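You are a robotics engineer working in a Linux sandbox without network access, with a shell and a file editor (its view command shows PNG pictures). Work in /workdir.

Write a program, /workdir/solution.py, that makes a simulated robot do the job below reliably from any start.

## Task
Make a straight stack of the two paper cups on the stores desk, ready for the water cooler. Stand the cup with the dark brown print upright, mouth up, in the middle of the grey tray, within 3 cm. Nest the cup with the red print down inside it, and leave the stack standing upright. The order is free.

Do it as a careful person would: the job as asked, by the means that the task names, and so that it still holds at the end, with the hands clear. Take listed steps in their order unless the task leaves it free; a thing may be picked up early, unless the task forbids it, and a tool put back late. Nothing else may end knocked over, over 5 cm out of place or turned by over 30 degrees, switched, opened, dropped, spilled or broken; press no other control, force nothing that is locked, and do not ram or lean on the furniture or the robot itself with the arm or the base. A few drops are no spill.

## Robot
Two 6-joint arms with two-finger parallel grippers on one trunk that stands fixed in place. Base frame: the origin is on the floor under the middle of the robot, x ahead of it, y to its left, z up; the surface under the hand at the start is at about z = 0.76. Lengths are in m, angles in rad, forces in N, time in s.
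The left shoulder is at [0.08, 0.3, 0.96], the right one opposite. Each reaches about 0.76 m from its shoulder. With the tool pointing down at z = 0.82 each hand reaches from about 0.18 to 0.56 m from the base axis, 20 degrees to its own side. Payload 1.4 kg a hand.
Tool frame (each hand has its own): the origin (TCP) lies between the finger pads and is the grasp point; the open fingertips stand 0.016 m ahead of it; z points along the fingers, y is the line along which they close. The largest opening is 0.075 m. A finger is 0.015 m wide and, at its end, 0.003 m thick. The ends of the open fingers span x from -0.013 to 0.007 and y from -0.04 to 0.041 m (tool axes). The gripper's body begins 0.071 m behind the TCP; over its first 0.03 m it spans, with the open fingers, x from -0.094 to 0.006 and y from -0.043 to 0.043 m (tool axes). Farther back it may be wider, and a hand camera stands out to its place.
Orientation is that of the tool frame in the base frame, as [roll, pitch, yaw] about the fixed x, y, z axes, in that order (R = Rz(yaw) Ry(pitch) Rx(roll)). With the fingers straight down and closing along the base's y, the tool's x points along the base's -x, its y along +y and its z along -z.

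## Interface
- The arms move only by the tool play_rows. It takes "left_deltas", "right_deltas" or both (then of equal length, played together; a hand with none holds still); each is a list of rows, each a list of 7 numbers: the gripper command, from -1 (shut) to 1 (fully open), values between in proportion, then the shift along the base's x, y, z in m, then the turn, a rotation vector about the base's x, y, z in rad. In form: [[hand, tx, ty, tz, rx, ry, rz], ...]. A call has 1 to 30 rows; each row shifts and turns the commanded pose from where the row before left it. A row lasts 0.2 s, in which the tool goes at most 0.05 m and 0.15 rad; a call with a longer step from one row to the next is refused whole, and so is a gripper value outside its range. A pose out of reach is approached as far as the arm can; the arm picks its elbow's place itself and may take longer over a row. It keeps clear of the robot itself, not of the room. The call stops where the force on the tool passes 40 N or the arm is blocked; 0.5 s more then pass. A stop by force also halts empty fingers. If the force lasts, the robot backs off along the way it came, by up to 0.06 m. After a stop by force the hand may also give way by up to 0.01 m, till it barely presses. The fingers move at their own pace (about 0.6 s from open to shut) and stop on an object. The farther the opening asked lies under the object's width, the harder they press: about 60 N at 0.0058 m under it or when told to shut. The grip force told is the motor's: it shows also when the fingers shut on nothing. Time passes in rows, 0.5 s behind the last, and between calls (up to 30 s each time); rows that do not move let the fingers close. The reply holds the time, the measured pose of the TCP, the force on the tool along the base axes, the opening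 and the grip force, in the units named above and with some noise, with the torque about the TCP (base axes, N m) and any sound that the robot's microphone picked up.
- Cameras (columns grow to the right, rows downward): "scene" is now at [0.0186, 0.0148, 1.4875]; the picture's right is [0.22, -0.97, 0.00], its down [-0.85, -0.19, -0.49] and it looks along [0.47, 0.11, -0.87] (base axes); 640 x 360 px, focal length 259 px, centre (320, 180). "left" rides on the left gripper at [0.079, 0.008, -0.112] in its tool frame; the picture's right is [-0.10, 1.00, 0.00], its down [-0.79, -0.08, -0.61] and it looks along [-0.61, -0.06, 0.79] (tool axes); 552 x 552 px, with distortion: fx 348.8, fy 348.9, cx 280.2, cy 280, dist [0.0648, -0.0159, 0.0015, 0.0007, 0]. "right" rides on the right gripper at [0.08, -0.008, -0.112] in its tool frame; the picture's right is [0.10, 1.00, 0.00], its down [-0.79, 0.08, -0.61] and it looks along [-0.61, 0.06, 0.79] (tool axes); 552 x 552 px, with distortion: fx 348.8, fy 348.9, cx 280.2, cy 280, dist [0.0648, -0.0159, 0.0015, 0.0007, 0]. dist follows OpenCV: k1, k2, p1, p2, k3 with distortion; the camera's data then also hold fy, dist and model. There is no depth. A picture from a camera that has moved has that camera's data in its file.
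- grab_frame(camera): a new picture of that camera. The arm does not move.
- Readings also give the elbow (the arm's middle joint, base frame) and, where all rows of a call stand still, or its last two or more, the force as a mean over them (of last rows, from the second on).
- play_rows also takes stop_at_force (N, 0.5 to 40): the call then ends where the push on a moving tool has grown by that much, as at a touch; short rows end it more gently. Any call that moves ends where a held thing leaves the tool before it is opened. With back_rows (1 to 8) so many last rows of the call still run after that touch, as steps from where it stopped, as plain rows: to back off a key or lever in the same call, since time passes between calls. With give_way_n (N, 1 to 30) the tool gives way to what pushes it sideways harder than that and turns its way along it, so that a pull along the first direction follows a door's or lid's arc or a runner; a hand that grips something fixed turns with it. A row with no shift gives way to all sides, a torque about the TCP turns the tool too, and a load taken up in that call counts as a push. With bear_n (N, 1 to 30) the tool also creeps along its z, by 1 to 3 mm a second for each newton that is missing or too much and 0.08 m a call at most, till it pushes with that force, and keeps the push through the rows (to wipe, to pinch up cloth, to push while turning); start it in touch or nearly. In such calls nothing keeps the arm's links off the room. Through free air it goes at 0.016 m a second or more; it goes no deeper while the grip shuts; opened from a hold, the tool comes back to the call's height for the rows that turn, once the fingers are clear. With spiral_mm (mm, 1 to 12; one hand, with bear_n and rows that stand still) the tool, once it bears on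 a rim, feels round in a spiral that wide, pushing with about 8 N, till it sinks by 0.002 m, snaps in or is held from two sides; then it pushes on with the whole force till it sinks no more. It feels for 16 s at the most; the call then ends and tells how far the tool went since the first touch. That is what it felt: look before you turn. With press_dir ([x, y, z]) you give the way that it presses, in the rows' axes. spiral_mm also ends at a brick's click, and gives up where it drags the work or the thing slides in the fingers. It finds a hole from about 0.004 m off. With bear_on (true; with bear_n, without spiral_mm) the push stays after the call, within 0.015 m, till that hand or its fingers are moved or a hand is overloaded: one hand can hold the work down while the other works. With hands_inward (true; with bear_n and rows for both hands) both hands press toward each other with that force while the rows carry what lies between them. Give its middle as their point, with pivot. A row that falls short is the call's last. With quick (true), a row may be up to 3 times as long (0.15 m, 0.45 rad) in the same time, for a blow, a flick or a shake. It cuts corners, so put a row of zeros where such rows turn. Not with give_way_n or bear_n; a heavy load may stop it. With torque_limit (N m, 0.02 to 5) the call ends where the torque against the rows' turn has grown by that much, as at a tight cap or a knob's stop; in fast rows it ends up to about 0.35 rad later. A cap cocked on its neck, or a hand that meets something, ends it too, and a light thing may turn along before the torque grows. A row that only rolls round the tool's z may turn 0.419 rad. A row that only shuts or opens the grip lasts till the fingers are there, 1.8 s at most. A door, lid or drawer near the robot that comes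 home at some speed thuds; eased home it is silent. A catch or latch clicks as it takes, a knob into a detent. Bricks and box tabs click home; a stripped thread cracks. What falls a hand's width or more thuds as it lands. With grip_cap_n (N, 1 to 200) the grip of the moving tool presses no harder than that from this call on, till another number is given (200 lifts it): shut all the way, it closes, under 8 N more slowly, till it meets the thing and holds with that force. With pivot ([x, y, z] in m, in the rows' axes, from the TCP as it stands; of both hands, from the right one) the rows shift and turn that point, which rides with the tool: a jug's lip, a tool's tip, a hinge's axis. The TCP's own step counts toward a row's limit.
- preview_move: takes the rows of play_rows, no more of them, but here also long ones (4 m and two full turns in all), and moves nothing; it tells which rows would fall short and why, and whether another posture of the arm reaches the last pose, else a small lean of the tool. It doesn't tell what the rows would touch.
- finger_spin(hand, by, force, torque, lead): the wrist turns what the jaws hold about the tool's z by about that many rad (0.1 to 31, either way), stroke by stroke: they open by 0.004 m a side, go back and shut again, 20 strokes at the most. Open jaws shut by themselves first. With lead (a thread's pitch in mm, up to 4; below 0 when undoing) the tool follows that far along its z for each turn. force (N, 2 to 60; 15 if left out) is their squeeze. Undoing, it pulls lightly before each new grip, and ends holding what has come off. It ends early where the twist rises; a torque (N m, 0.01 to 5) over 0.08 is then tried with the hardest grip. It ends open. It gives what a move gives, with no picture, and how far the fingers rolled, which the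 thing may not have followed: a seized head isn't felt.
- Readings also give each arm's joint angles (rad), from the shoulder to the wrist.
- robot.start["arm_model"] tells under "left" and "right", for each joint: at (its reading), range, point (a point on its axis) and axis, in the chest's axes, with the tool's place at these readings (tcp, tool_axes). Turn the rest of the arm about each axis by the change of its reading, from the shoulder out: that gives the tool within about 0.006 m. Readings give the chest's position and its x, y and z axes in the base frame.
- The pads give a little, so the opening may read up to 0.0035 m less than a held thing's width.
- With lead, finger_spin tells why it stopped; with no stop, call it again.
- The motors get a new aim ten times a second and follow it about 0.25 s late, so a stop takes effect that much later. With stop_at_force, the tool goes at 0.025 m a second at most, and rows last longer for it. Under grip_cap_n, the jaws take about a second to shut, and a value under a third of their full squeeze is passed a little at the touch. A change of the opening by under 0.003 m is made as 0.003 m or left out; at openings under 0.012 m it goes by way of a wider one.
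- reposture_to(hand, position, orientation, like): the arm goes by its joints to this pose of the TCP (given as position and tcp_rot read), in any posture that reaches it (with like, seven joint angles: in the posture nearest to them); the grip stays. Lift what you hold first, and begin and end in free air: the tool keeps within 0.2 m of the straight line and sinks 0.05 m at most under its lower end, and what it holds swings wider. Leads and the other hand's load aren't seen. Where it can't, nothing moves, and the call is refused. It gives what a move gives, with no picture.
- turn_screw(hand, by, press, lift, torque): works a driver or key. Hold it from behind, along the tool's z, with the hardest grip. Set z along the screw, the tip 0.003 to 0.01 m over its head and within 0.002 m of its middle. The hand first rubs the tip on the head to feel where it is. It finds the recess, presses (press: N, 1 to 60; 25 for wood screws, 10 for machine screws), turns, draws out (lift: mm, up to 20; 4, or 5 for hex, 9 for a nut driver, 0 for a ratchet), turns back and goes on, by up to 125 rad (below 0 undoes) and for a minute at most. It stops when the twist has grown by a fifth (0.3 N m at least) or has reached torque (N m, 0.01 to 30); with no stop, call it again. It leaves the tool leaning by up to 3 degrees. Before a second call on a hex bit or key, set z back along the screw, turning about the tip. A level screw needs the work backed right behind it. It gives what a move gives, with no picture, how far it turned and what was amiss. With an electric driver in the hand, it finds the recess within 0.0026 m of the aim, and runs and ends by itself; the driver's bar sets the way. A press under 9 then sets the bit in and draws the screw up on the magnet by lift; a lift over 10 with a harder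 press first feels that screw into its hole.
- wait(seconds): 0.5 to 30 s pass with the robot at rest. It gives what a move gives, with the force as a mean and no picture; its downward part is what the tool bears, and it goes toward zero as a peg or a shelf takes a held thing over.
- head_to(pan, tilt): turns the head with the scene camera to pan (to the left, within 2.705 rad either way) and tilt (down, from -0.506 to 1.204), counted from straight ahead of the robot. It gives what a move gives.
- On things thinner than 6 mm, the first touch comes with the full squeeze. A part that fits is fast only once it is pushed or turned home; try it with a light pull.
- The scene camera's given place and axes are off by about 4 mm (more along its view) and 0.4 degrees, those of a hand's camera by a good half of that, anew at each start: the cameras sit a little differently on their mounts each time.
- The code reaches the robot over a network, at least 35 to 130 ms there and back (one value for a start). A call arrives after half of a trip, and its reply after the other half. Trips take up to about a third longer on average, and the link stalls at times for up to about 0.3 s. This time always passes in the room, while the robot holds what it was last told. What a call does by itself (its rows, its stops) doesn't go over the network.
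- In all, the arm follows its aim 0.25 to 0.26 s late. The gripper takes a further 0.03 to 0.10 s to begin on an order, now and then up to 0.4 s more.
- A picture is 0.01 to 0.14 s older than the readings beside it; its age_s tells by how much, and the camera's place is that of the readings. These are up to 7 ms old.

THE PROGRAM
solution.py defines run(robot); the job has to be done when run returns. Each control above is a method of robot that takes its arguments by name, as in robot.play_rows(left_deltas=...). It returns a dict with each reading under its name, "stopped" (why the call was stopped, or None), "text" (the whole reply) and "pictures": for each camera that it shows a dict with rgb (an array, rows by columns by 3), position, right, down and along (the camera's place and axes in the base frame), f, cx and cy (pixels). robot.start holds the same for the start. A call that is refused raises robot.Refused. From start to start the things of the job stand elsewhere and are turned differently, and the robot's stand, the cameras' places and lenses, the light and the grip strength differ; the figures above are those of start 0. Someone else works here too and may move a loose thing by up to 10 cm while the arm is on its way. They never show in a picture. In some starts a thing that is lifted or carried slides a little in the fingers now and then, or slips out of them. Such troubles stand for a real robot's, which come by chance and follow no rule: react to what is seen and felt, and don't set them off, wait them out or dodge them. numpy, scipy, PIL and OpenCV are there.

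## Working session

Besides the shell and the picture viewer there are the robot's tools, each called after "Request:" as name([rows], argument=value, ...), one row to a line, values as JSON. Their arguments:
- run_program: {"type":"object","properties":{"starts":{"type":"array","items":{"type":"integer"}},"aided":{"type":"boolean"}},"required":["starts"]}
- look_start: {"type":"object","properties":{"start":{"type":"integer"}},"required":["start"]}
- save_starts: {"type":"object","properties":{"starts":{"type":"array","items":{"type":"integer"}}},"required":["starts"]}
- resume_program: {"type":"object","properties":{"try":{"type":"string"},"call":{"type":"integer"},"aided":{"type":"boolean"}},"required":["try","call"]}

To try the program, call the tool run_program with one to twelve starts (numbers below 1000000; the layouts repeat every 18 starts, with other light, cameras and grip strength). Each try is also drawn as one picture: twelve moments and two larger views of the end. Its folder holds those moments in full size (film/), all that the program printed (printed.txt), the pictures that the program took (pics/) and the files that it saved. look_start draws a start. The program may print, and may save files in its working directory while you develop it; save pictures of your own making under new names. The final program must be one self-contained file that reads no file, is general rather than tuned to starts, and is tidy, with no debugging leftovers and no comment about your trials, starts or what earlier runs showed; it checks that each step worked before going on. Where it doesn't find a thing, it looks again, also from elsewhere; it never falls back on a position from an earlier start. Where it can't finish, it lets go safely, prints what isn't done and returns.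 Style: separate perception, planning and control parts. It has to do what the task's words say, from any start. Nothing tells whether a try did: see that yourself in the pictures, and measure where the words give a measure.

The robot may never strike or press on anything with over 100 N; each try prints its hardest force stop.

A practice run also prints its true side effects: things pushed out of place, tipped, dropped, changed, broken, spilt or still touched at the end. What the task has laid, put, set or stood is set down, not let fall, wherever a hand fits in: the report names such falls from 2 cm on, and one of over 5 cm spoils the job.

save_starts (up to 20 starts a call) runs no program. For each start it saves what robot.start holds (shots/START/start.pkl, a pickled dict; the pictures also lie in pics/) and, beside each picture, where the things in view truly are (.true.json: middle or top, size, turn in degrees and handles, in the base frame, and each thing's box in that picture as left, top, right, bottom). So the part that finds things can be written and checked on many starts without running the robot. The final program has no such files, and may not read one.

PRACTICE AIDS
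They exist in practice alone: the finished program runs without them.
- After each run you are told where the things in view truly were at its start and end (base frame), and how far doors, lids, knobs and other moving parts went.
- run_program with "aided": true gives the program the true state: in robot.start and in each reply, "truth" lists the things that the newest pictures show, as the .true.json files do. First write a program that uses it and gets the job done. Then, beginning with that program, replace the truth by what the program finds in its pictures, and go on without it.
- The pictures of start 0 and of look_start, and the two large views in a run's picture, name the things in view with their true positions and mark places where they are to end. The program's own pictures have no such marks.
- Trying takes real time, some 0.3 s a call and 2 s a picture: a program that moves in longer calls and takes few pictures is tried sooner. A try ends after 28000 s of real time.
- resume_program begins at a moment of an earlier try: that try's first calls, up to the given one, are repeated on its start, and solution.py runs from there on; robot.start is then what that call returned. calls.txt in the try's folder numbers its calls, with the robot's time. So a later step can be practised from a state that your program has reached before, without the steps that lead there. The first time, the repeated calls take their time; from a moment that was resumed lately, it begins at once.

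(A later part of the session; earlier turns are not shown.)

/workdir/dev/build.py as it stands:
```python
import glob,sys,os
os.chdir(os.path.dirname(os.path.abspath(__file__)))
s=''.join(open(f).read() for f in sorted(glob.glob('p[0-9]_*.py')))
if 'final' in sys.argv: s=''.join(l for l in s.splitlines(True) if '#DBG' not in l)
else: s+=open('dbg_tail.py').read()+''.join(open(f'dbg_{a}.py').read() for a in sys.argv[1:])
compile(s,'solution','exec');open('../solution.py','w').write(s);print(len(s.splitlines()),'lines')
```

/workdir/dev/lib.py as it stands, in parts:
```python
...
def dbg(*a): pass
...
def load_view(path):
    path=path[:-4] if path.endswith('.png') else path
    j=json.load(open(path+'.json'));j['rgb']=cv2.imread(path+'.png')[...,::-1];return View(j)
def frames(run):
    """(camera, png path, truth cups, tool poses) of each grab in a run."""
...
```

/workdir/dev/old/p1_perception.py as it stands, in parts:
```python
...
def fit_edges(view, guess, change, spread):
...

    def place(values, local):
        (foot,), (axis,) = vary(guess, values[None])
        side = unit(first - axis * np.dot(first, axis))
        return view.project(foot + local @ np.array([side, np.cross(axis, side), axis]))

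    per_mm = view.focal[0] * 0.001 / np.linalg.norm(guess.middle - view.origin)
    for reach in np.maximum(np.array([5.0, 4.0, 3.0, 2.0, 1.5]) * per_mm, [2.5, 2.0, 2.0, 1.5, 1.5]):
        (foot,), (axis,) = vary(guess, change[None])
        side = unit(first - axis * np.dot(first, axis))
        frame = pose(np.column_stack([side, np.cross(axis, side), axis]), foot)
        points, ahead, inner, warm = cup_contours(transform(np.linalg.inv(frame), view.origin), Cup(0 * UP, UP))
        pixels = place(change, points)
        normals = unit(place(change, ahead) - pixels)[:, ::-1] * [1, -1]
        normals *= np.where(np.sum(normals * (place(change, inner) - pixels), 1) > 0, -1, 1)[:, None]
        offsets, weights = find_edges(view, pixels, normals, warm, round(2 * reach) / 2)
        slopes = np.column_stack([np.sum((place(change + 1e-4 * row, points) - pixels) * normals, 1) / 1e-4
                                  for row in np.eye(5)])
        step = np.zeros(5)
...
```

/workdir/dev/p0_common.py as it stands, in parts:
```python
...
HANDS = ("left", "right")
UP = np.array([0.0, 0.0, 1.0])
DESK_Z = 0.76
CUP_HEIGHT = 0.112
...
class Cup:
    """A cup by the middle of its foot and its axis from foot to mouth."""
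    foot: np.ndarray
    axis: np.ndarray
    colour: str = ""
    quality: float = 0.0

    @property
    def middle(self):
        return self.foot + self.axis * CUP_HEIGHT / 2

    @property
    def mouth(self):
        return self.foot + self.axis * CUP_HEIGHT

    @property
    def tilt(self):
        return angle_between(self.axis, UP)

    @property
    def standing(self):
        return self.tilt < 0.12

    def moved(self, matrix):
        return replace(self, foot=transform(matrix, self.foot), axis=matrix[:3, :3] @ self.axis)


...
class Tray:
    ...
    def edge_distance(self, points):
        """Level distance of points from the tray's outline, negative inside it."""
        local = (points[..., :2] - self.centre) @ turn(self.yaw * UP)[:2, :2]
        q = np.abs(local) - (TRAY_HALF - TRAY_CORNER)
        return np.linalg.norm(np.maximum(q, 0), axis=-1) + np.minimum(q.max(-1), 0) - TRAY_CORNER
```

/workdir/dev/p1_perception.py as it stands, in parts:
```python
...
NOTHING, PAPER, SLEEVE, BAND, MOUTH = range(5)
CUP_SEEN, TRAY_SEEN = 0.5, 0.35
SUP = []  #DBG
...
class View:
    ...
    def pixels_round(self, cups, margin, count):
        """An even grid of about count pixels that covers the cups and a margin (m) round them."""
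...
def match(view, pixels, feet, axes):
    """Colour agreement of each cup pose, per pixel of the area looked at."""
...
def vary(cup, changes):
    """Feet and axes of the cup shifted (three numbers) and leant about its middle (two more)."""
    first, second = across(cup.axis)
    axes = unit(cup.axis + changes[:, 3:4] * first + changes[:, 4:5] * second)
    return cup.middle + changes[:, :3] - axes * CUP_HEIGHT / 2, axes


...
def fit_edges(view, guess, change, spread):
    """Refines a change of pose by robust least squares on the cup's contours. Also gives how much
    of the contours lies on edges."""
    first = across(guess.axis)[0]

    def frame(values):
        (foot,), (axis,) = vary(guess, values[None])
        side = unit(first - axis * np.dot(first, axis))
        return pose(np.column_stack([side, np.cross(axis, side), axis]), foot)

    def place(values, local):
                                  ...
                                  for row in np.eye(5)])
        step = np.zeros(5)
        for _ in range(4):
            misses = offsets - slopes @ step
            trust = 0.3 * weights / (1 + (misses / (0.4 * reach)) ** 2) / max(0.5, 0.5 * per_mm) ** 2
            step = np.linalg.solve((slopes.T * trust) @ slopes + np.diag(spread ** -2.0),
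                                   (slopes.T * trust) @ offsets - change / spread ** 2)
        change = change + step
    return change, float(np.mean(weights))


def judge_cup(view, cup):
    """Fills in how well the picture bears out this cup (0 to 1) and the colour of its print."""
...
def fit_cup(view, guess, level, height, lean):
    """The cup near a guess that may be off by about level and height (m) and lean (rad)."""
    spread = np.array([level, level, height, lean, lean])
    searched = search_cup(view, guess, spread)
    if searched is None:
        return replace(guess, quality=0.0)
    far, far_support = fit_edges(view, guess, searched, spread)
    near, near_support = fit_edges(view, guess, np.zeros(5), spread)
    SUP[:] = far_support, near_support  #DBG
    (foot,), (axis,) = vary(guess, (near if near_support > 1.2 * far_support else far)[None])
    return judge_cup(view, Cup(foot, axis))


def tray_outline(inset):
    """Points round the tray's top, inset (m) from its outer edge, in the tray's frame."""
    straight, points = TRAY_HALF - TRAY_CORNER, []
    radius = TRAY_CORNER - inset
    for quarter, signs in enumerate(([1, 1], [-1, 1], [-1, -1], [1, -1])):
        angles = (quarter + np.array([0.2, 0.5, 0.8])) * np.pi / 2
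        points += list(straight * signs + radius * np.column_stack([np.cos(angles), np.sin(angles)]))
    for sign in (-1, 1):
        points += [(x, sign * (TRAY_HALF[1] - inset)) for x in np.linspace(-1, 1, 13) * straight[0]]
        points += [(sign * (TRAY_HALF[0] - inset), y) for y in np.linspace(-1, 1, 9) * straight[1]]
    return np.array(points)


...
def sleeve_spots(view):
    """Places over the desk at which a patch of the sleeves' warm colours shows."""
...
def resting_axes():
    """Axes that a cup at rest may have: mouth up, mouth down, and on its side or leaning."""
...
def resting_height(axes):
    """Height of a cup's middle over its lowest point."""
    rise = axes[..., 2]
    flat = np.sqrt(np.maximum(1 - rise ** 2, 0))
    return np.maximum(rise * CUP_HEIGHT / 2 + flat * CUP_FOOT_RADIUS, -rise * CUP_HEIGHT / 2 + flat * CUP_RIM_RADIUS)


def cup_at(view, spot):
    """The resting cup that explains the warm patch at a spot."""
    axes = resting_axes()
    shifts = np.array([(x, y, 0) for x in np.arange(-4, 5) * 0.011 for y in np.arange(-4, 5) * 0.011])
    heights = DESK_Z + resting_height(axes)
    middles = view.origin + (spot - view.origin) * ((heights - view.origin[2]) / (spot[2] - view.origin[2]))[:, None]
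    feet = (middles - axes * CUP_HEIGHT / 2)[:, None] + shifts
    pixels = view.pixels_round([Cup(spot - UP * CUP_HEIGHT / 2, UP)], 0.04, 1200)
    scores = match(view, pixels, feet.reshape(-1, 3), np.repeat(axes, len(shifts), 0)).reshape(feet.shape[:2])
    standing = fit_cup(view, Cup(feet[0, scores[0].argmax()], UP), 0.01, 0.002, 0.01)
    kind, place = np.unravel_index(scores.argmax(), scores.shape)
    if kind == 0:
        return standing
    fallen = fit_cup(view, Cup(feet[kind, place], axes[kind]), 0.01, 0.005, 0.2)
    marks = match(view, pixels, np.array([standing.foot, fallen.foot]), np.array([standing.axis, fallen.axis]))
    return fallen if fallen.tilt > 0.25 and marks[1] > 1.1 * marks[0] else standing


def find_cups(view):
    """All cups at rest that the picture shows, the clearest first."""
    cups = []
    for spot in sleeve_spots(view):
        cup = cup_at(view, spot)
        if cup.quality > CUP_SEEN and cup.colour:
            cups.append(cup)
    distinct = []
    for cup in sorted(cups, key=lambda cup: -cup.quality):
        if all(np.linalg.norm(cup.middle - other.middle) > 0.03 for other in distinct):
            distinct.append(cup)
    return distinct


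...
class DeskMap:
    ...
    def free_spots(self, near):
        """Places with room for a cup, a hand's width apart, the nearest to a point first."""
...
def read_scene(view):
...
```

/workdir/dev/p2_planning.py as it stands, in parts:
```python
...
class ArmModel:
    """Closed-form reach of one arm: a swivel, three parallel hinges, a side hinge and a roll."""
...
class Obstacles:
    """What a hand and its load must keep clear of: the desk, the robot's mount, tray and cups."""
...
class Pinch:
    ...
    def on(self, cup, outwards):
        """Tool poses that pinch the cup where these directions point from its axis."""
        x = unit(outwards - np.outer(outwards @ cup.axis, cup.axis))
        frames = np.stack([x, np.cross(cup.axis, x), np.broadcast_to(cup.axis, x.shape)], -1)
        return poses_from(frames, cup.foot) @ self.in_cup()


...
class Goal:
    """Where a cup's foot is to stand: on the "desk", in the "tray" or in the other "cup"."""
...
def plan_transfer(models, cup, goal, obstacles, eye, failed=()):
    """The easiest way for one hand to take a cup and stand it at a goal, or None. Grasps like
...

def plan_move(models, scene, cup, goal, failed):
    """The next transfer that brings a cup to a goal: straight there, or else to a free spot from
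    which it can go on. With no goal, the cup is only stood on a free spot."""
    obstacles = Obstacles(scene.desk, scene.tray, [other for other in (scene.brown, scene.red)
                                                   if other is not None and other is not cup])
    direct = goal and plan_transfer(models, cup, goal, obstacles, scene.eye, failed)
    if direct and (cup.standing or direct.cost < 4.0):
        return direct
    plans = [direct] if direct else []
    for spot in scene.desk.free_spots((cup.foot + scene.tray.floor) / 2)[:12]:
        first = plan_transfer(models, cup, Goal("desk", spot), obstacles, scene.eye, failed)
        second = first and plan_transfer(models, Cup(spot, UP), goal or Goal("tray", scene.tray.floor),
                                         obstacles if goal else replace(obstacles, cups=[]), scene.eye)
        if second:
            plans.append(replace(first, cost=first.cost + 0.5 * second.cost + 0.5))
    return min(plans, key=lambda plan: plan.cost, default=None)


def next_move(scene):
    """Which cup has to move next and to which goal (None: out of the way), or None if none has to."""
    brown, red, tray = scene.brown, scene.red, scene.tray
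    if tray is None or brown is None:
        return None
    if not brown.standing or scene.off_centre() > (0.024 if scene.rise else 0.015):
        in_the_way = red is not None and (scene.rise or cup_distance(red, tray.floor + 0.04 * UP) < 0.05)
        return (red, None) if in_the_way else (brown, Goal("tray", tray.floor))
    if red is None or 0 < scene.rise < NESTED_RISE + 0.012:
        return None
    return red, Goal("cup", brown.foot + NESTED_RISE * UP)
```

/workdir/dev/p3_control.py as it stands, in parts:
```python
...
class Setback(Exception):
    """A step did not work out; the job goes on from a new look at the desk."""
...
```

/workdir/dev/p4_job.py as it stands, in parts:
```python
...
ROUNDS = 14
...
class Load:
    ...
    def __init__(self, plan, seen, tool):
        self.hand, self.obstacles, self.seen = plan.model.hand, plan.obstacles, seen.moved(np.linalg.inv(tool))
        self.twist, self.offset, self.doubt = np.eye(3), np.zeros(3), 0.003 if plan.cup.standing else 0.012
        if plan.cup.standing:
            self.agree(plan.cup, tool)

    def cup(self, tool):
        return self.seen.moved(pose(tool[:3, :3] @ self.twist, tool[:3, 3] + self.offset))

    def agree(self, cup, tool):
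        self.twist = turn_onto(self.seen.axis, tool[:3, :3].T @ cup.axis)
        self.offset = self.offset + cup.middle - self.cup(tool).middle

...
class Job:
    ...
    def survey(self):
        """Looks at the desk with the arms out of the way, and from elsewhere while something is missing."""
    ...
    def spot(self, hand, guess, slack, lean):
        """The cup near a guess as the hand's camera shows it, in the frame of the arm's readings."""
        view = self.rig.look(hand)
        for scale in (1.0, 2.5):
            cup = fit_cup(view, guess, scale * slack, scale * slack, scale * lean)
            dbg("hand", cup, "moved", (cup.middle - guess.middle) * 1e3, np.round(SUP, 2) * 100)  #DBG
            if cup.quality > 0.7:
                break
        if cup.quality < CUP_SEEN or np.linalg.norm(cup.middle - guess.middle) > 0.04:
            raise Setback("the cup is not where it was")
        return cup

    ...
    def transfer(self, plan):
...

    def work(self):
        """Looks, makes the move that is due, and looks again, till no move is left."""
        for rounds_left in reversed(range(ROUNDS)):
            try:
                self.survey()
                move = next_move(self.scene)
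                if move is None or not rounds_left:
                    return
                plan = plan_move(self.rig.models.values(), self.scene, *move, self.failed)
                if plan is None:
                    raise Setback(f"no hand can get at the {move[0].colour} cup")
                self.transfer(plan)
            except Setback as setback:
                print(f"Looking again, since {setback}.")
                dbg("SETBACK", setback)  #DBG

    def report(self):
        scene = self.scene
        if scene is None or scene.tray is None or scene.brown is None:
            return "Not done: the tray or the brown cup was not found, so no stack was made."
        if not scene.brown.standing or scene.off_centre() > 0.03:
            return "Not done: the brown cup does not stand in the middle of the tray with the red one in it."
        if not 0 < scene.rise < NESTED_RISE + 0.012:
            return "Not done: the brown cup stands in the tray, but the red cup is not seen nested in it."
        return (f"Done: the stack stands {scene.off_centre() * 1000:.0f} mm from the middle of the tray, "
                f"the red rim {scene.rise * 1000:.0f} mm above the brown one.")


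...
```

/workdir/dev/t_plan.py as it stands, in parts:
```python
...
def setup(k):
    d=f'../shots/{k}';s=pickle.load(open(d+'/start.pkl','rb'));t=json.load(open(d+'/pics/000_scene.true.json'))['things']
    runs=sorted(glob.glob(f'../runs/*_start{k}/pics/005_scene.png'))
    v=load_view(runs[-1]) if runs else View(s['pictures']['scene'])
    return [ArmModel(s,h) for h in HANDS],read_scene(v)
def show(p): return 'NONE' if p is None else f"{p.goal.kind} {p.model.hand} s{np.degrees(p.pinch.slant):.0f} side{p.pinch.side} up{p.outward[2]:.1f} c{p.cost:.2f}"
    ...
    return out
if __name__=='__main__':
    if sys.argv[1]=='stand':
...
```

View /tmp/s.png

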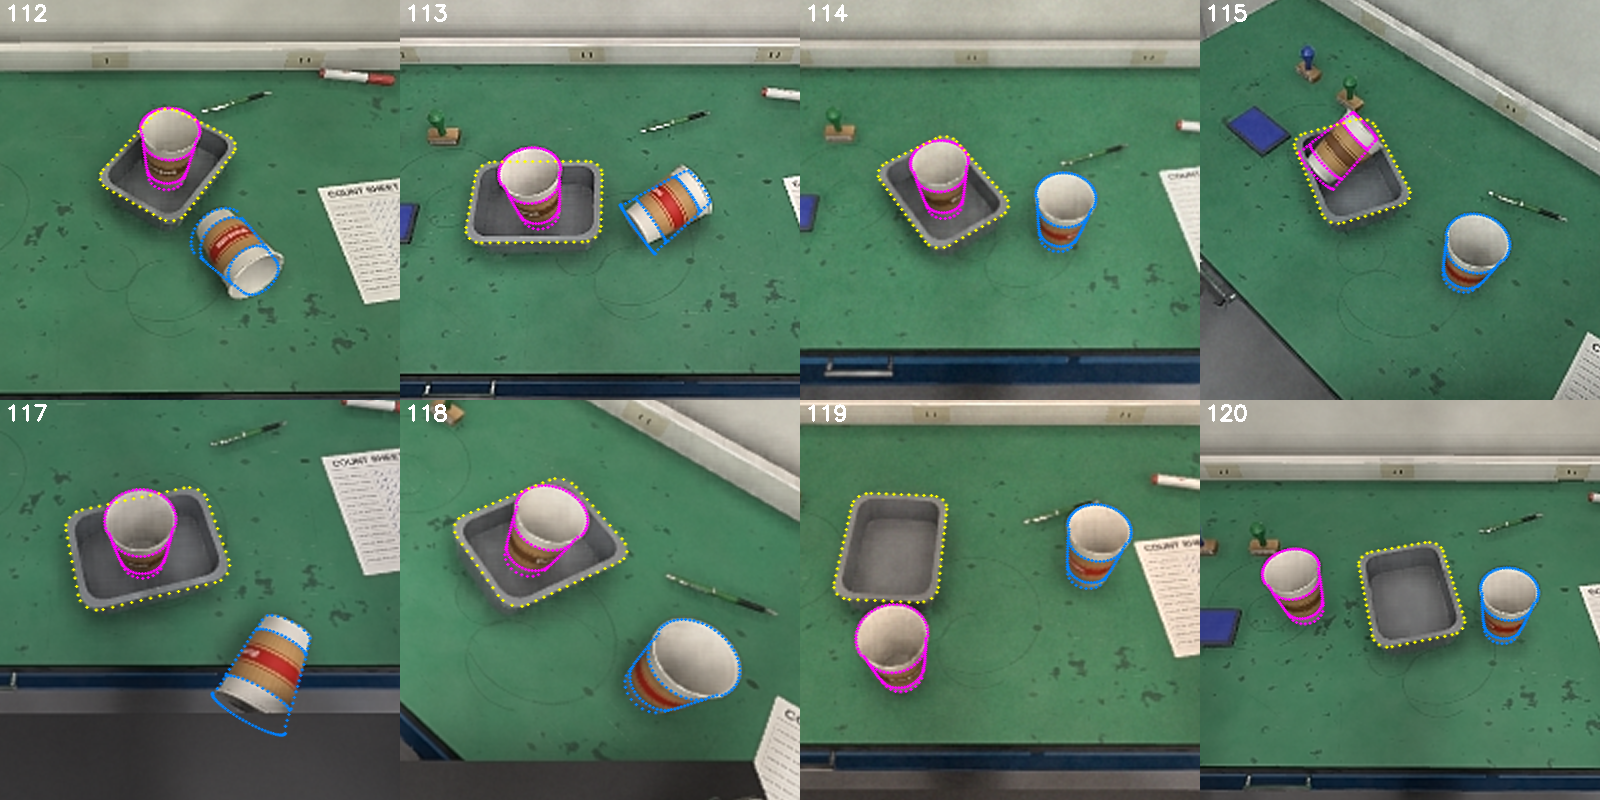

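```bash
cd /workdir/dev; cat > /tmp/v2.py <<'E'
import sys;sys.path.insert(0,'/workdir/dev')
from lib import *
for k,n in ((112,56),(113,52),(115,22),(117,50),(113,75)):
    d=f'/workdir/runs/008_start{k}'
    fr=[f for f in frames(d) if f[0]=='scene' and any(t.get('tilt',0)>20 for t in f[2])]
    cam,f,T,_=fr[0 if n!=75 else 1];print(k,f,[t for t in T if t['tilt']>20])
    view=load_view(f);t=[t for t in T if t['tilt']>20][0]
    spot=min(sleeve_spots(view),key=lambda s:np.linalg.norm(s-t['centre']))
    axes = resting_axes()
    shifts = np.array([(x, y, 0) for x in np.arange(-4, 5) * 0.011 for y in np.arange(-4, 5) * 0.011])
    heights = DESK_Z + resting_height(axes)
    middles = view.origin + (spot - view.origin) * ((heights - view.origin[2]) / (spot[2] - view.origin[2]))[:, None]
    feet = (middles - axes * CUP_HEIGHT / 2)[:, None] + shifts
    pixels = view.pixels_round([Cup(spot - UP * CUP_HEIGHT / 2, UP)], 0.04, 1200)
    scores = match(view, pixels, feet.reshape(-1, 3), np.repeat(axes, len(shifts), 0)).reshape(feet.shape[:2])
    for kind in np.argsort(-scores.max(1))[:10]:
        t0=time.time();c=fit_cup(view,Cup(feet[kind,scores[kind].argmax()],axes[kind]),0.01,0.003,0.12)
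        print('  ',kind,axes[kind].round(2),f'{scores[kind].max():.4f}','->',c.axis.round(2),f'tilt {np.degrees(c.tilt):.0f} q{c.quality:.2f}',np.round(SUP,2),((c.middle-t['centre'])*1e3).round(),f'{match(view,pixels,c.foot[None],c.axis[None])[0]:.4f} {time.time()-t0:.2f}s')
E
OMP_NUM_THREADS=1 python3 /tmp/v2.py
```

```text
112 /workdir/runs/008_start112/pics/066_scene.png [{'name': 'paper cup', 'centre': [0.441, -0.154, 0.797], 'size': [0.09, 0.088, 0.112], 'yaw': 118.0, 'tilt': 82, 'foot_top_z': [0.738, 0.857]}]
   3 [ 0.83  0.27 -0.48] 0.1546 -> [ 0.84  0.34 -0.42] tilt 115 q0.88 [0.5  0.47] [-25.   7.  28.] 0.1559 0.10s
   33 [-0.94 -0.31  0.12] 0.1483 -> [-0.88 -0.45  0.14] tilt 82 q0.96 [0.86 0.87] [-3.  4.  3.] 0.1778 0.09s
   34 [-0.8  -0.58  0.12] 0.1456 -> [-0.88 -0.45  0.14] tilt 82 q0.96 [0.87 0.87] [-3.  4.  4.] 0.1780 0.09s
   4 [ 0.71  0.52 -0.48] 0.1235 -> [ 0.79  0.45 -0.43] tilt 115 q0.84 [0.51 0.53] [-24.   6.  29.] 0.1475 0.10s
   14 [-0.71 -0.52 -0.48] 0.1163 -> [-0.86 -0.51 -0.03] tilt 92 q0.78 [0.69 0.35] [-18.   9.  27.] 0.1542 0.10s
   24 [0.8  0.58 0.12] 0.1075 -> [ 0.76  0.58 -0.27] tilt 106 q0.79 [0.52 0.25] [-5. -0.  1.] 0.1358 0.10s
   35 [-0.58 -0.8   0.12] 0.1072 -> [-0.88 -0.46  0.14] tilt 82 q0.95 [0.86 0.46] [-3.  4.  3.] 0.1751 0.10s
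   2 [ 0.88  0.   -0.48] 0.1071 -> [ 0.91  0.21 -0.37] tilt 111 q0.87 [0.5  0.49] [-24.   5.  29.] 0.1521 0.10s
   23 [0.94 0.31 0.12] 0.1049 -> [ 0.97  0.21 -0.1 ] tilt 96 q0.79 [0.52 0.51] [-8.  2.  1.] 0.1397 0.10s
   15 [-0.52 -0.71 -0.48] 0.1021 -> [-0.63 -0.67 -0.39] tilt 113 q0.63 [0.31 0.32] [-14.  14.  28.] 0.1092 0.10s
113 /workdir/runs/008_start113/pics/062_scene.png [{'name': 'paper cup', 'centre': [0.492, -0.056, 0.797], 'size': [0.09, 0.088, 0.112], 'yaw': -154.0, 'tilt': 82, 'foot_top_z': [0.728, 0.867]}]
   9 [-0.52  0.71 -0.48] 0.1864 -> [-0.49  0.81 -0.32] tilt 109 q0.86 [0.54 0.54] [-19.  -3.  28.] 0.1861 0.08s
   39 [ 0.58 -0.8   0.12] 0.1820 -> [ 0.56 -0.82  0.12] tilt 83 q0.96 [0.85 0.84] [-3. -0.  1.] 0.2149 0.08s
   8 [-0.27  0.83 -0.48] 0.1785 -> [-0.37  0.83 -0.43] tilt 115 q0.87 [0.54 0.56] [-18.  -6.  28.] 0.1860 0.08s
   59 [ 0.49 -0.67  0.56] 0.1705 -> [ 0.46 -0.83  0.3 ] tilt 72 q0.92 [0.78 0.71] [-10.  -3.  18.] 0.2062 0.08s
   38 [ 0.31 -0.94  0.12] 0.1635 -> [ 0.56 -0.82  0.12] tilt 83 q0.96 [0.85 0.85] [-3. -1.  1.] 0.2160 0.09s
   58 [ 0.26 -0.78  0.56] 0.1587 -> [ 0.41 -0.83  0.37] tilt 68 q0.93 [0.77 0.69] [-9. -6. 19.] 0.2065 0.08s
   10 [-0.71  0.52 -0.48] 0.1569 -> [-0.59  0.69 -0.42] tilt 115 q0.82 [0.51 0.49] [-17.  -4.  29.] 0.1849 0.08s
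   40 [ 0.8  -0.58  0.12] 0.1553 -> [ 0.57 -0.81  0.11] tilt 84 q0.95 [0.83 0.83] [-3. -0.  2.] 0.2142 0.08s
   7 [ 0.    0.88 -0.48] 0.1501 -> [-0.28  0.88 -0.38] tilt 113 q0.85 [0.54 0.4 ] [-16.  -6.  29.] 0.1824 0.08s
   37 [-0.   -0.99  0.12] 0.1476 -> [ 0.52 -0.84  0.17] tilt 80 q0.95 [0.85 0.32] [-1. -2.  0.] 0.2161 0.08s
115 /workdir/runs/008_start115/pics/028_scene.png [{'name': 'paper cup', 'centre': [0.603, -0.01, 0.819], 'size': [0.09, 0.088, 0.112], 'yaw': 69.0, 'tilt': 58, 'foot_top_z': [0.736, 0.901]}]
   9 [-0.52  0.71 -0.48] 0.1980 -> [-0.4   0.73 -0.56] tilt 124 q0.89 [0.49 0.5 ] [-5.  9.  7.] 0.1971 0.08s
   8 [-0.27  0.83 -0.48] 0.1898 -> [-0.28  0.8  -0.52] tilt 122 q0.90 [0.42 0.47] [-3.  4.  7.] 0.2008 0.07s
   39 [ 0.58 -0.8   0.12] 0.1854 -> [ 0.61 -0.77  0.18] tilt 80 q0.93 [0.45 0.45] [  8.  15. -21.] 0.2026 0.07s
   59 [ 0.49 -0.67  0.56] 0.1847 -> [ 0.42 -0.74  0.54] tilt 58 q0.95 [0.64 0.63] [ 2.  4. -3.] 0.2070 0.07s
   7 [ 0.    0.88 -0.48] 0.1795 -> [-0.17  0.8  -0.57] tilt 125 q0.90 [0.4 0.4] [-0.  1.  7.] 0.1973 0.07s
   10 [-0.71  0.52 -0.48] 0.1783 -> [-0.6   0.7  -0.38] tilt 113 q0.91 [0.48 0.33] [-9. 14.  6.] 0.1944 0.08s
   58 [ 0.26 -0.78  0.56] 0.1771 -> [ 0.4  -0.74  0.54] tilt 58 q0.96 [0.64 0.63] [ 3.  4. -3.] 0.2068 0.07s
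   40 [ 0.8  -0.58  0.12] 0.1771 -> [ 0.68 -0.7   0.19] tilt 79 q0.94 [0.48 0.46] [  5.  15. -21.] 0.1976 0.07s
   14 [-0.71 -0.52 -0.48] 0.1726 -> [-0.69 -0.57 -0.45] tilt 116 q0.59 [0.24 0.23] [-19.   8.   7.] 0.1743 0.07s
   38 [ 0.31 -0.94  0.12] 0.1722 -> [ 0.48 -0.76  0.45] tilt 64 q0.96 [0.58 0.25] [ 15.   7. -21.] 0.2021 0.07s
117 /workdir/runs/008_start117/pics/059_scene.png [{'name': 'paper cup', 'centre': [0.231, -0.136, 0.794], 'size': [0.09, 0.088, 0.112], 'yaw': 42.0, 'tilt': 97, 'foot_top_z': [0.729, 0.858]}]
   10 [-0.71  0.52 -0.48] 0.1896 -> [-0.85  0.49 -0.19] tilt 101 q0.86 [0.41 0.38] [-18.  13.  30.] 0.2138 0.11s
   30 [-0.8   0.58  0.12] 0.1844 -> [-0.87  0.49 -0.08] tilt 95 q0.93 [0.56 0.56] [-10.   8.   5.] 0.2243 0.11s
   11 [-0.83  0.27 -0.48] 0.1810 -> [-0.87  0.45 -0.19] tilt 101 q0.86 [0.4  0.43] [-17.  13.  31.] 0.2131 0.11s
   20 [ 0.71 -0.52 -0.48] 0.1746 -> [ 0.8  -0.54 -0.27] tilt 105 q0.80 [0.36 0.19] [-28.  17.  33.] 0.2055 0.12s
   31 [-0.94  0.31  0.12] 0.1729 -> [-0.87  0.48 -0.09] tilt 95 q0.93 [0.56 0.56] [-10.   8.   4.] 0.2242 0.11s
   41 [ 0.94 -0.31  0.12] 0.1689 -> [ 0.92 -0.36 -0.12] tilt 97 q0.80 [0.39 0.37] [-16.  11.   4.] 0.1986 0.12s
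   40 [ 0.8  -0.58  0.12] 0.1675 -> [ 0.79 -0.6  -0.12] tilt 97 q0.82 [0.42 0.42] [-16.  10.   3.] 0.1978 0.12s
   21 [ 0.83 -0.27 -0.48] 0.1653 -> [ 0.87 -0.4  -0.27] tilt 106 q0.79 [0.37 0.2 ] [-27.  18.  33.] 0.2032 0.13s
   22 [0.99 0.   0.12] 0.1562 -> [ 0.96 -0.29 -0.06] tilt 94 q0.77 [0.35 0.22] [-16.  10.   4.] 0.1879 0.11s
   32 [-0.99  0.    0.12] 0.1542 -> [-0.87  0.48 -0.09] tilt 95 q0.93 [0.56 0.14] [-10.   8.   5.] 0.2243 0.11s
113 /workdir/runs/008_start113/pics/089_scene.png [{'name': 'paper cup', 'centre': [0.489, -0.102, 0.797], 'size': [0.09, 0.088, 0.112], 'yaw': -141.0, 'tilt': 83, 'foot_top_z': [0.728, 0.866]}]
   40 [ 0.8  -0.58  0.12] 0.1983 -> [ 0.73 -0.66  0.14] tilt 82 q0.94 [0.86 0.86] [-1. -1.  1.] 0.2084 0.08s
   9 [-0.52  0.71 -0.48] 0.1840 -> [-0.64  0.7  -0.31] tilt 108 q0.85 [0.51 0.53] [-18.  -0.  29.] 0.1818 0.08s
   59 [ 0.49 -0.67  0.56] 0.1834 -> [ 0.67 -0.69  0.28] tilt 74 q0.88 [0.76 0.64] [-11.  -0.  17.] 0.2008 0.08s
   10 [-0.71  0.52 -0.48] 0.1725 -> [-0.69  0.63 -0.36] tilt 111 q0.85 [0.53 0.45] [-16.  -1.  28.] 0.1826 0.08s
   60 [ 0.67 -0.49  0.56] 0.1705 -> [ 0.7  -0.67  0.24] tilt 76 q0.90 [0.83 0.47] [-11.   0.  16.] 0.2030 0.08s
   39 [ 0.58 -0.8   0.12] 0.1689 -> [ 0.73 -0.67  0.15] tilt 82 q0.94 [0.85 0.85] [-1. -1.  0.] 0.2077 0.08s
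   8 [-0.27  0.83 -0.48] 0.1619 -> [-0.48  0.77 -0.43] tilt 116 q0.86 [0.52 0.53] [-13.  -3.  28.] 0.1822 0.08s
   61 [ 0.78 -0.26  0.56] 0.1417 -> [ 0.69 -0.67  0.27] tilt 74 q0.89 [0.76 0.37] [-11.   0.  17.] 0.1999 0.08s
   41 [ 0.94 -0.31  0.12] 0.1408 -> [ 0.74 -0.66  0.14] tilt 82 q0.94 [0.86 0.58] [-1. -1.  1.] 0.2079 0.08s
   11 [-0.83  0.27 -0.48] 0.1375 -> [-0.74  0.5  -0.45] tilt 117 q0.82 [0.46 0.33] [-15.  -3.  29.] 0.1793 0.08s
```

```bash
cd /workdir/dev; python3 - <<'E'
import re,glob,numpy as np
v=[]
for f in glob.glob('../runs/00[678]*/dbg.txt')+glob.glob('../runs/006*/printed.txt'):
    for l in open(f):
        m=re.search(r' hand \[.* q(\S+) ERR\[(.*?)\].* \[\s*(\S+)\s+(\S+)\]$',l)
        if m and float(m[1])>0.5: v.append((max(float(m[3]),float(m[4])),float(m[1]),f[8:22],l[:150].strip()))
v.sort();print(len(v))
for x in v[:25]: print(x)
E
python3 - <<'E'
import os;os.chdir('/workdir/dev')
s=open('p0_common.py').read()
s=s.replace('''    """A cup by the middle of its foot and its axis from foot to mouth."""
''','''    """A cup by the middle of its foot and its axis from foot to mouth. If it comes from a picture,
    quality tells how well its colours fit there and sharpness how well its contours do."""
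''').replace('''    colour: str = ""
    quality: float = 0.0
''','''    colour: str = ""
    quality: float = 0.0
    sharpness: float = 0.0
''')
open('p0_common.py','w').write(s)
s=open('p1_perception.py').read()
old=s[s.index('    far, far_support = fit_edges'):s.index('def tray_outline')]
new='''    far, near = (fit_edges(view, guess, change, spread) for change in (searched, np.zeros(5)))
    SUP[:] = far.sharpness, near.sharpness  #DBG
    return judge_cup(view, near if near.sharpness > 1.2 * far.sharpness else far)


'''
s=s.replace(old,new)
s=s.replace('''    """Refines a change of pose by robust least squares on the cup's contours. Also gives how much
    of the contours lies on edges."""''','''    """The cup that comes of refining a change of pose by robust least squares on its contours."""''')
s=s.replace('''    return change, float(np.mean(weights))
''','''    (foot,), (axis,) = vary(guess, change[None])
    return Cup(foot, axis, sharpness=float(np.mean(weights)))
''')
old=s[s.index('    kind, place = np.unravel_index(scores.argmax(), scores.shape)\n    if kind == 0'):s.index('def find_cups')]
new='''    likeliest = np.argsort(-scores.max(1))[:8]
    if likeliest[0] == 0:
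        return standing
    fallen = max((fit_cup(view, Cup(feet[kind, scores[kind].argmax()], axes[kind]), 0.01, 0.003, 0.12)
                  for kind in likeliest), key=lambda cup: cup.sharpness)
    marks = match(view, pixels, np.array([standing.foot, fallen.foot]), np.array([standing.axis, fallen.axis]))
    better = marks[1] > 1.05 * marks[0] and fallen.sharpness > 1.1 * standing.sharpness
    return fallen if fallen.tilt > 0.25 and better else standing


'''
s=s.replace(old,new)
open('p1_perception.py','w').write(s)
s=open('p2_planning.py').read()
old=s[s.index('def plan_move('):s.index('def next_move')]
new='''def plan_move(models, scene, cup, goal, failed):
    """The next transfer that brings a cup to a goal: straight there, or else to a free spot from
    which it can go on. With no goal, the cup is only stood on a free spot; so is a fallen one before
    it is nested, since its place in the hand is not known well enough for that."""
    obstacles = Obstacles(scene.desk, scene.tray, [other for other in (scene.brown, scene.red)
                                                   if other is not None and other is not cup])
    if goal and (cup.standing or goal.kind == "tray"):
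        direct = plan_transfer(models, cup, goal, obstacles, scene.eye, failed)
        if direct:
            return direct
    plans = []
    for spot in scene.desk.free_spots((cup.foot + scene.tray.floor) / 2)[:12]:
        first = plan_transfer(models, cup, Goal("desk", spot), obstacles, scene.eye, failed)
        second = first and plan_transfer(models, Cup(spot, UP), goal or Goal("tray", scene.tray.floor),
                                         obstacles if goal else replace(obstacles, cups=[]), scene.eye)
        if second:
            plans.append(replace(first, cost=first.cost + 0.5 * second.cost))
    return min(plans, key=lambda plan: plan.cost, default=None)


'''
s=s.replace(old,new)
open('p2_planning.py','w').write(s)
s=open('p4_job.py').read()
s=s.replace('''        if plan.cup.standing:
            self.agree(plan.cup, tool)
''','''        self.agree(plan.cup, tool)
''')
open('p4_job.py','w').write(s)
E
cat t_scene.py; cat > /tmp/v3.py <<'E'
import sys;sys.path.insert(0,'/workdir/dev')
from lib import *
for k in (112,113,115,117):
    d=f'/workdir/runs/008_start{k}';st=pickle.load(open(f'/workdir/shots/{k%18}/start.pkl','rb'));models=[ArmModel(st,h) for h in HANDS]
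    cam,f,T,_=[f for f in frames(d) if f[0]=='scene' and any(t.get('tilt',0)>20 for t in f[2])][0]
    t0=time.time();sc=read_scene(load_view(f));t1=time.time();mv=next_move(sc);p=plan_move(models,sc,*mv,[])
    print(k,mv[0],f'{t1-t0:.1f} {time.time()-t1:.1f}',p and (p.goal,p.model.hand,p.pinch,p.outward,p.cost))
E
OMP_NUM_THREADS=1 python3 /tmp/v3.py
```

```text
484
(3.0, 0.8, '008_start113/d', '66 103.7 hand [red [482.  -92.5 801.8] ax[-24.7  49.9] t104 q0.80 ERR[-7.   2.5  4.8] t83] moved [  6.4 -12.5  -1.4] [3. 1.]')
(5.0, 0.76, '008_start113/d', '58  97.1 hand [red [475.1 -55.1 807.7] ax[-19.4  51.6] t106 q0.76 ERR[-16.9   0.9  10.7] t82] moved [ 4.9 -0.2  2.4] [5. 4.]')
(6.0, 0.87, '008_start113/d', '63 101.6 hand [red [475.6 -80.  803.2] ax[-23.4  50.3] t104 q0.87 ERR[-15.4  -5.    6.2] t83] moved [  0.4 -14.8  -0.2] [6. 1.]')
(8.0, 0.88, '008_start113/d', '61 100.1 hand [red [475.2 -65.1 803.4] ax[-21.1  51. ] t106 q0.88 ERR[-17.8  -5.1   6.4] t83] moved [  0.1 -10.   -4.3] [8. 1.]')
(9.0, 0.78, '008_start113/d', '69 105.9 hand [red [ 485.6 -105.1  804.5] ax[-27.3  48.2] t105 q0.78 ERR[-3.4 -3.1  7.5] t83] moved [  3.6 -12.7   2.7] [9. 2.]')
(10.0, 0.73, '008_start113/d', '55  94.6 hand [red [470.2 -54.9 805.3] ax[-20.3  51.4] t105 q0.73 ERR[-21.8   1.1   8.3] t82] moved [ -2.    2.5 -19.4] [10.  3.]')
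(12.0, 0.92, '006_start16/pr', '6  17.5 hand [brown [398.4 242.8 815.6] ax[ 2.1 -0.1] t2 q0.92 ERR[ 9.4 -4.2 -0.4] t0] moved [-56.  -14.   -0.4] [12.  2.]')
(20.0, 0.93, '007_start110/d', '12  22.9 hand [brown [512.7 283.3 811.8] ax[ 0.3 -1.5] t1 q0.93 ERR[ 4.7  1.3 -4.2] t0] moved [-0.8 -0.9  0.4] [20. 20.]')
(21.0, 0.99, '006_start9/pri', '6  17.4 hand [brown [398.9 218.8 820.3] ax[-2.1  4.1] t5 q0.99 ERR[  6.9 -10.2   4.3] t0] moved [-49.9  -4.1   4.3] [21.  2.]')
(22.0, 0.93, '008_start114/d', '37  62.4 hand [red [ 367.6 -252.5  827.1] ax[-1.8  1.4] t2 q0.93 ERR[ 0.6 -4.5 11.1] t0] moved [ 0.7  1.1 -0. ] [21. 22.]')
(23.0, 0.97, '007_start111/d', '21  38.3 hand [brown [516.4  95.5 844.8] ax[-3.   2.3] t4 q0.97 ERR[-1.6 -2.5  0.8] t4] moved [ 3.8 -3.3 -0.9] [23. 23.]')
(23.0, 0.99, '008_start119/d', '60 100.8 hand [red [ 513.9 -175.2  826.5] ax[-2.5 -0.5] t3 q0.99 ERR[-4.1  1.8 10.5] t0] moved [-4.4  0.1  1.3] [23. 23.]')
(24.0, 0.95, '006_start12/pr', '83 144.3 hand [red [530.7  45.3 895.2] ax[0.8 2.6] t3 q0.95 ERR[-1.3 -2.7  2.2] t0] moved [-0.  -0.6 -0.1] [24. 24.]')
(24.0, 0.99, '007_start110/d', '39  63.5 hand [red [ 516.6 -261.6  820.3] ax[-2.   1.5] t3 q0.99 ERR[ 0.6 -7.6  4.3] t0] moved [-0.9 -5.2 -1.4] [23. 24.]')
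(24.0, 0.99, '008_start119/d', '63 103.4 hand [red [ 513.6 -176.   826. ] ax[-2.4 -0.6] t2 q0.99 ERR[-4.4  1.  10. ] t0] moved [-0.3 -0.8 -0.5] [24. 24.]')
(24.0, 0.99, '008_start119/d', '75 119.0 hand [red [535.9 131.6 899.7] ax[-3.1 -2.7] t4 q0.99 ERR[-5.1  3.6 12.7] t2] moved [ 2.3  1.9 -6. ] [24.  9.]')
(25.0, 0.96, '007_start111/d', '59  88.5 hand [red [521.6 108.8 905.7] ax[ 1.1 -2.1] t2 q0.96 ERR[ 0.6  8.8 10.7] t0] moved [-0.5 -0.3 -0. ] [25. 25.]')
(25.0, 0.98, '007_start111/d', '25  40.8 hand [brown [513.7  99.4 845.6] ax[ 0.5 -0.2] t1 q0.98 ERR[-1.3 -2.6  0.6] t0] moved [ 0.2  0.2 -0.1] [20. 25.]')
(25.0, 0.99, '008_start119/d', '79 120.9 hand [red [537.1 129.8 909.3] ax[-1.8 -1.5] t2 q0.99 ERR[-2.9  2.8 13.3] t0] moved [ 0.   0.2 -0.2] [25. 25.]')
(26.0, 0.87, '007_start104/d', '53  82.7 hand [red [432.5 183.8 890. ] ax[0.7 0.3] t1 q0.87 ERR[ 2.5  3.8 -3. ] t1] moved [-0.2  0.5  0.2] [20. 26.]')
(26.0, 0.92, '006_start22/pr', '14  26.2 hand [brown [654.4 164.  800.1] ax[ 3.  -4.1] t5 q0.92 ERR[  4.4   9.  -15.9] t0] moved [ 1.3  2.1 -1. ] [26. 26.]')
(26.0, 0.96, '006_start9/pri', '59  91.3 hand [red [387.   12.4 910.3] ax[-0.3  3.2] t3 q0.96 ERR[-2.  -7.6  8.3] t2] moved [ 0.6 -0.8 -2.1] [26. 26.]')
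(26.0, 0.96, '007_start110/d', '42  65.9 hand [red [ 515.9 -258.8  819.6] ax[-1.9  1.7] t3 q0.96 ERR[-0.1 -4.8  3.6] t0] moved [-0.7  2.7 -0.8] [26. 26.]')
(26.0, 0.99, '007_start110/d', '9  20.3 hand [brown [513.5 284.3 811.4] ax[ 1.  -2.3] t3 q0.99 ERR[ 5.5  2.3 -4.6] t0] moved [ 4.4  1.6 -1.8] [26. 25.]')
(26.0, 0.99, '008_start120/d', '58  98.9 hand [red [ 488.  -112.   816.7] ax[-0.6  0.6] t1 q0.99 ERR[2.  1.  0.7] t0] moved [-1.2  0.7 -0.4] [26. 25.]')
from lib import *
for d in sorted(glob.glob('../shots/*'),key=lambda d:int(d.split('/')[-1])):
    s=pickle.load(open(d+'/start.pkl','rb'));t=json.load(open(d+'/pics/000_scene.true.json'))['things']
    t0=time.time();v=View(s['pictures']['scene']);cups=find_cups(v);t1=time.time();tr=find_tray(v);t2=time.time()
    tc=[np.array(x['centre']) for x in t if x['name']=='paper cup' and 'centre' in x];tt=[x for x in t if x['name']=='parts tray'][0]
    o=f"{d[9:]:>3} {t1-t0:.1f}s {t2-t1:.1f}s tray {((tr.centre-tt['centre'][:2])*1e3).round(1)} {(np.degrees(tr.yaw)-tt['yaw']+90)%180-90:.0f} q{tr.quality:.2f}"
    for c in cups:
        e=min((c.middle-x for x in tc),key=np.linalg.norm)
        o+=f" | {c.colour} y{c.middle[1]:.2f} {(e*1e3).round(1)} t{np.degrees(c.tilt):.0f} q{c.quality:.2f}"
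    print(o)
112 Cup(foot=array([ 0.4875, -0.1242,  0.7929]), axis=array([-0.8808, -0.4533,  0.1367]), colour='red', quality=0.9560150839351911, sharpness=0.8675227817028033) 5.1 4.0 (Goal(kind='desk', foot=array([0.47, 0.1 , 0.76])), 'left', Pinch(slant=np.float64(0.8726646259971648), side=1), array([ 0.2973, -0.3049,  0.9048]), np.float64(1.4285944970031075))
113 Cup(foot=array([ 0.4584, -0.0105,  0.7917]), axis=array([ 0.5554, -0.8227,  0.1213]), colour='red', quality=0.9603338259881837, sharpness=0.8474702706801261) 5.3 4.1 (Goal(kind='desk', foot=array([ 0.4 , -0.05,  0.76])), 'right', Pinch(slant=np.float64(0.7853981633974483), side=1), array([0.217 , 0.2842, 0.9339]), np.float64(0.9241303631359208))
115 Cup(foot=array([0.5812, 0.0356, 0.7863]), axis=array([ 0.4155, -0.7351,  0.5357]), colour='brown', quality=0.9538864585890023, sharpness=0.6354070055428751) 4.0 0.1 (Goal(kind='tray', foot=array([ 0.5691, -0.0186,  0.764 ])), 'right', Pinch(slant=np.float64(0.9599310885968813), side=1), array([-0.3157,  0.4358,  0.8429]), np.float64(1.7020509383136238))
117 Cup(foot=array([ 0.2702, -0.1553,  0.8033]), axis=array([-0.8704,  0.4849, -0.0859]), colour='red', quality=0.9292947655898163, sharpness=0.5622956442297424) 4.8 1.2 None
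```

```bash
cd /workdir/dev; python3 - <<'E'
s=open('p4_job.py').read()
s=s.replace('''        if cup.quality < CUP_SEEN or np.linalg.norm(cup.middle - guess.middle) > 0.04:
            raise Setback("the cup is not where it was")
''','''        blurred = cup.tilt > 0.5 and cup.sharpness < CUP_SHARP
        if cup.quality < CUP_SEEN or blurred or np.linalg.norm(cup.middle - guess.middle) > 0.04:
            raise Setback("the cup is not where it was")
''')
old=s[s.index('    def work(self):'):s.index('    def report(self):')]
new='''    def work(self):
        """Looks, makes the move that is due, and looks again, till no move is left or none is possible."""
        stuck = 0
        for rounds_left in reversed(range(ROUNDS)):
            try:
                self.survey()
                move = next_move(self.scene)
                if move is None or not rounds_left:
                    return
                plan = plan_move(self.rig.models.values(), self.scene, *move, self.failed)
                stuck = 0 if plan else stuck + 1
                if stuck == 3:
                    return
                if plan is None:
                    raise Setback(f"no hand can get at the {move[0].colour} cup")
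                self.transfer(plan)
            except Setback as setback:
                print(f"Looking again, since {setback}.")
                dbg("SETBACK", setback)  #DBG

'''
s=s.replace(old,new)
open('p4_job.py','w').write(s)
s=open('p1_perception.py').read()
s=s.replace("CUP_SEEN, TRAY_SEEN = 0.5, 0.35","CUP_SEEN, CUP_SHARP, TRAY_SEEN = 0.5, 0.13, 0.35")
open('p1_perception.py','w').write(s)
E
cat > t_moved.py <<'E'
from t_plan import *
def moved(k):
    models,sc=setup(k);rng=np.random.default_rng(k);out=[];b0,r0=sc.brown,sc.red
    for which in ('brown','red'):
        n=0
        for a in np.arange(8)*np.pi/4:
            c0=b0 if which=='brown' else r0;c=replace(c0,foot=c0.foot+0.1*np.array([np.cos(a),np.sin(a),0]))
            other=r0 if which=='brown' else b0
            if sc.tray.edge_distance(c.foot)<0.04 or np.linalg.norm(c.foot-other.foot)<0.1: continue
            if which=='brown': sc.brown,sc.red=c,r0
            else: sc.brown,sc.red=Cup(sc.tray.floor,UP,'brown'),c
            p=plan_move(models,sc,*next_move(sc),[])
            if p is None or p.cost>2 or p.goal.kind=='desk': out.append(f'{k} {which} {c.foot[:2].round(2)} {show(p)}')
    return out
if __name__=='__main__':
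    for o in Pool().map(moved,list(range(8))+[62]+list(range(9,18))):
        if o: print('\n'.join(o))
E
time OMP_NUM_THREADS=1 python3 t_moved.py; python3 build.py drop
```

```text
2 brown [0.44 0.35] tray left s65 side1 up0.0 c2.02
2 brown [0.41 0.28] tray left s65 side1 up0.0 c2.29
3 brown [0.79 0.21] tray left s70 side1 up0.0 c6.38
3 brown [0.76 0.28] tray left s70 side1 up0.0 c2.33
3 brown [0.76 0.14] tray left s70 side1 up0.0 c4.19
4 brown [0.75 0.15] tray left s70 side1 up0.0 c3.25
4 brown [0.72 0.08] tray left s70 side1 up0.0 c2.21
10 red [ 0.2  -0.33] cup right s20 side-1 up0.0 c2.26
1367 lines
real	1m3.682s
user	2m0.301s
sys	0m5.653s
```

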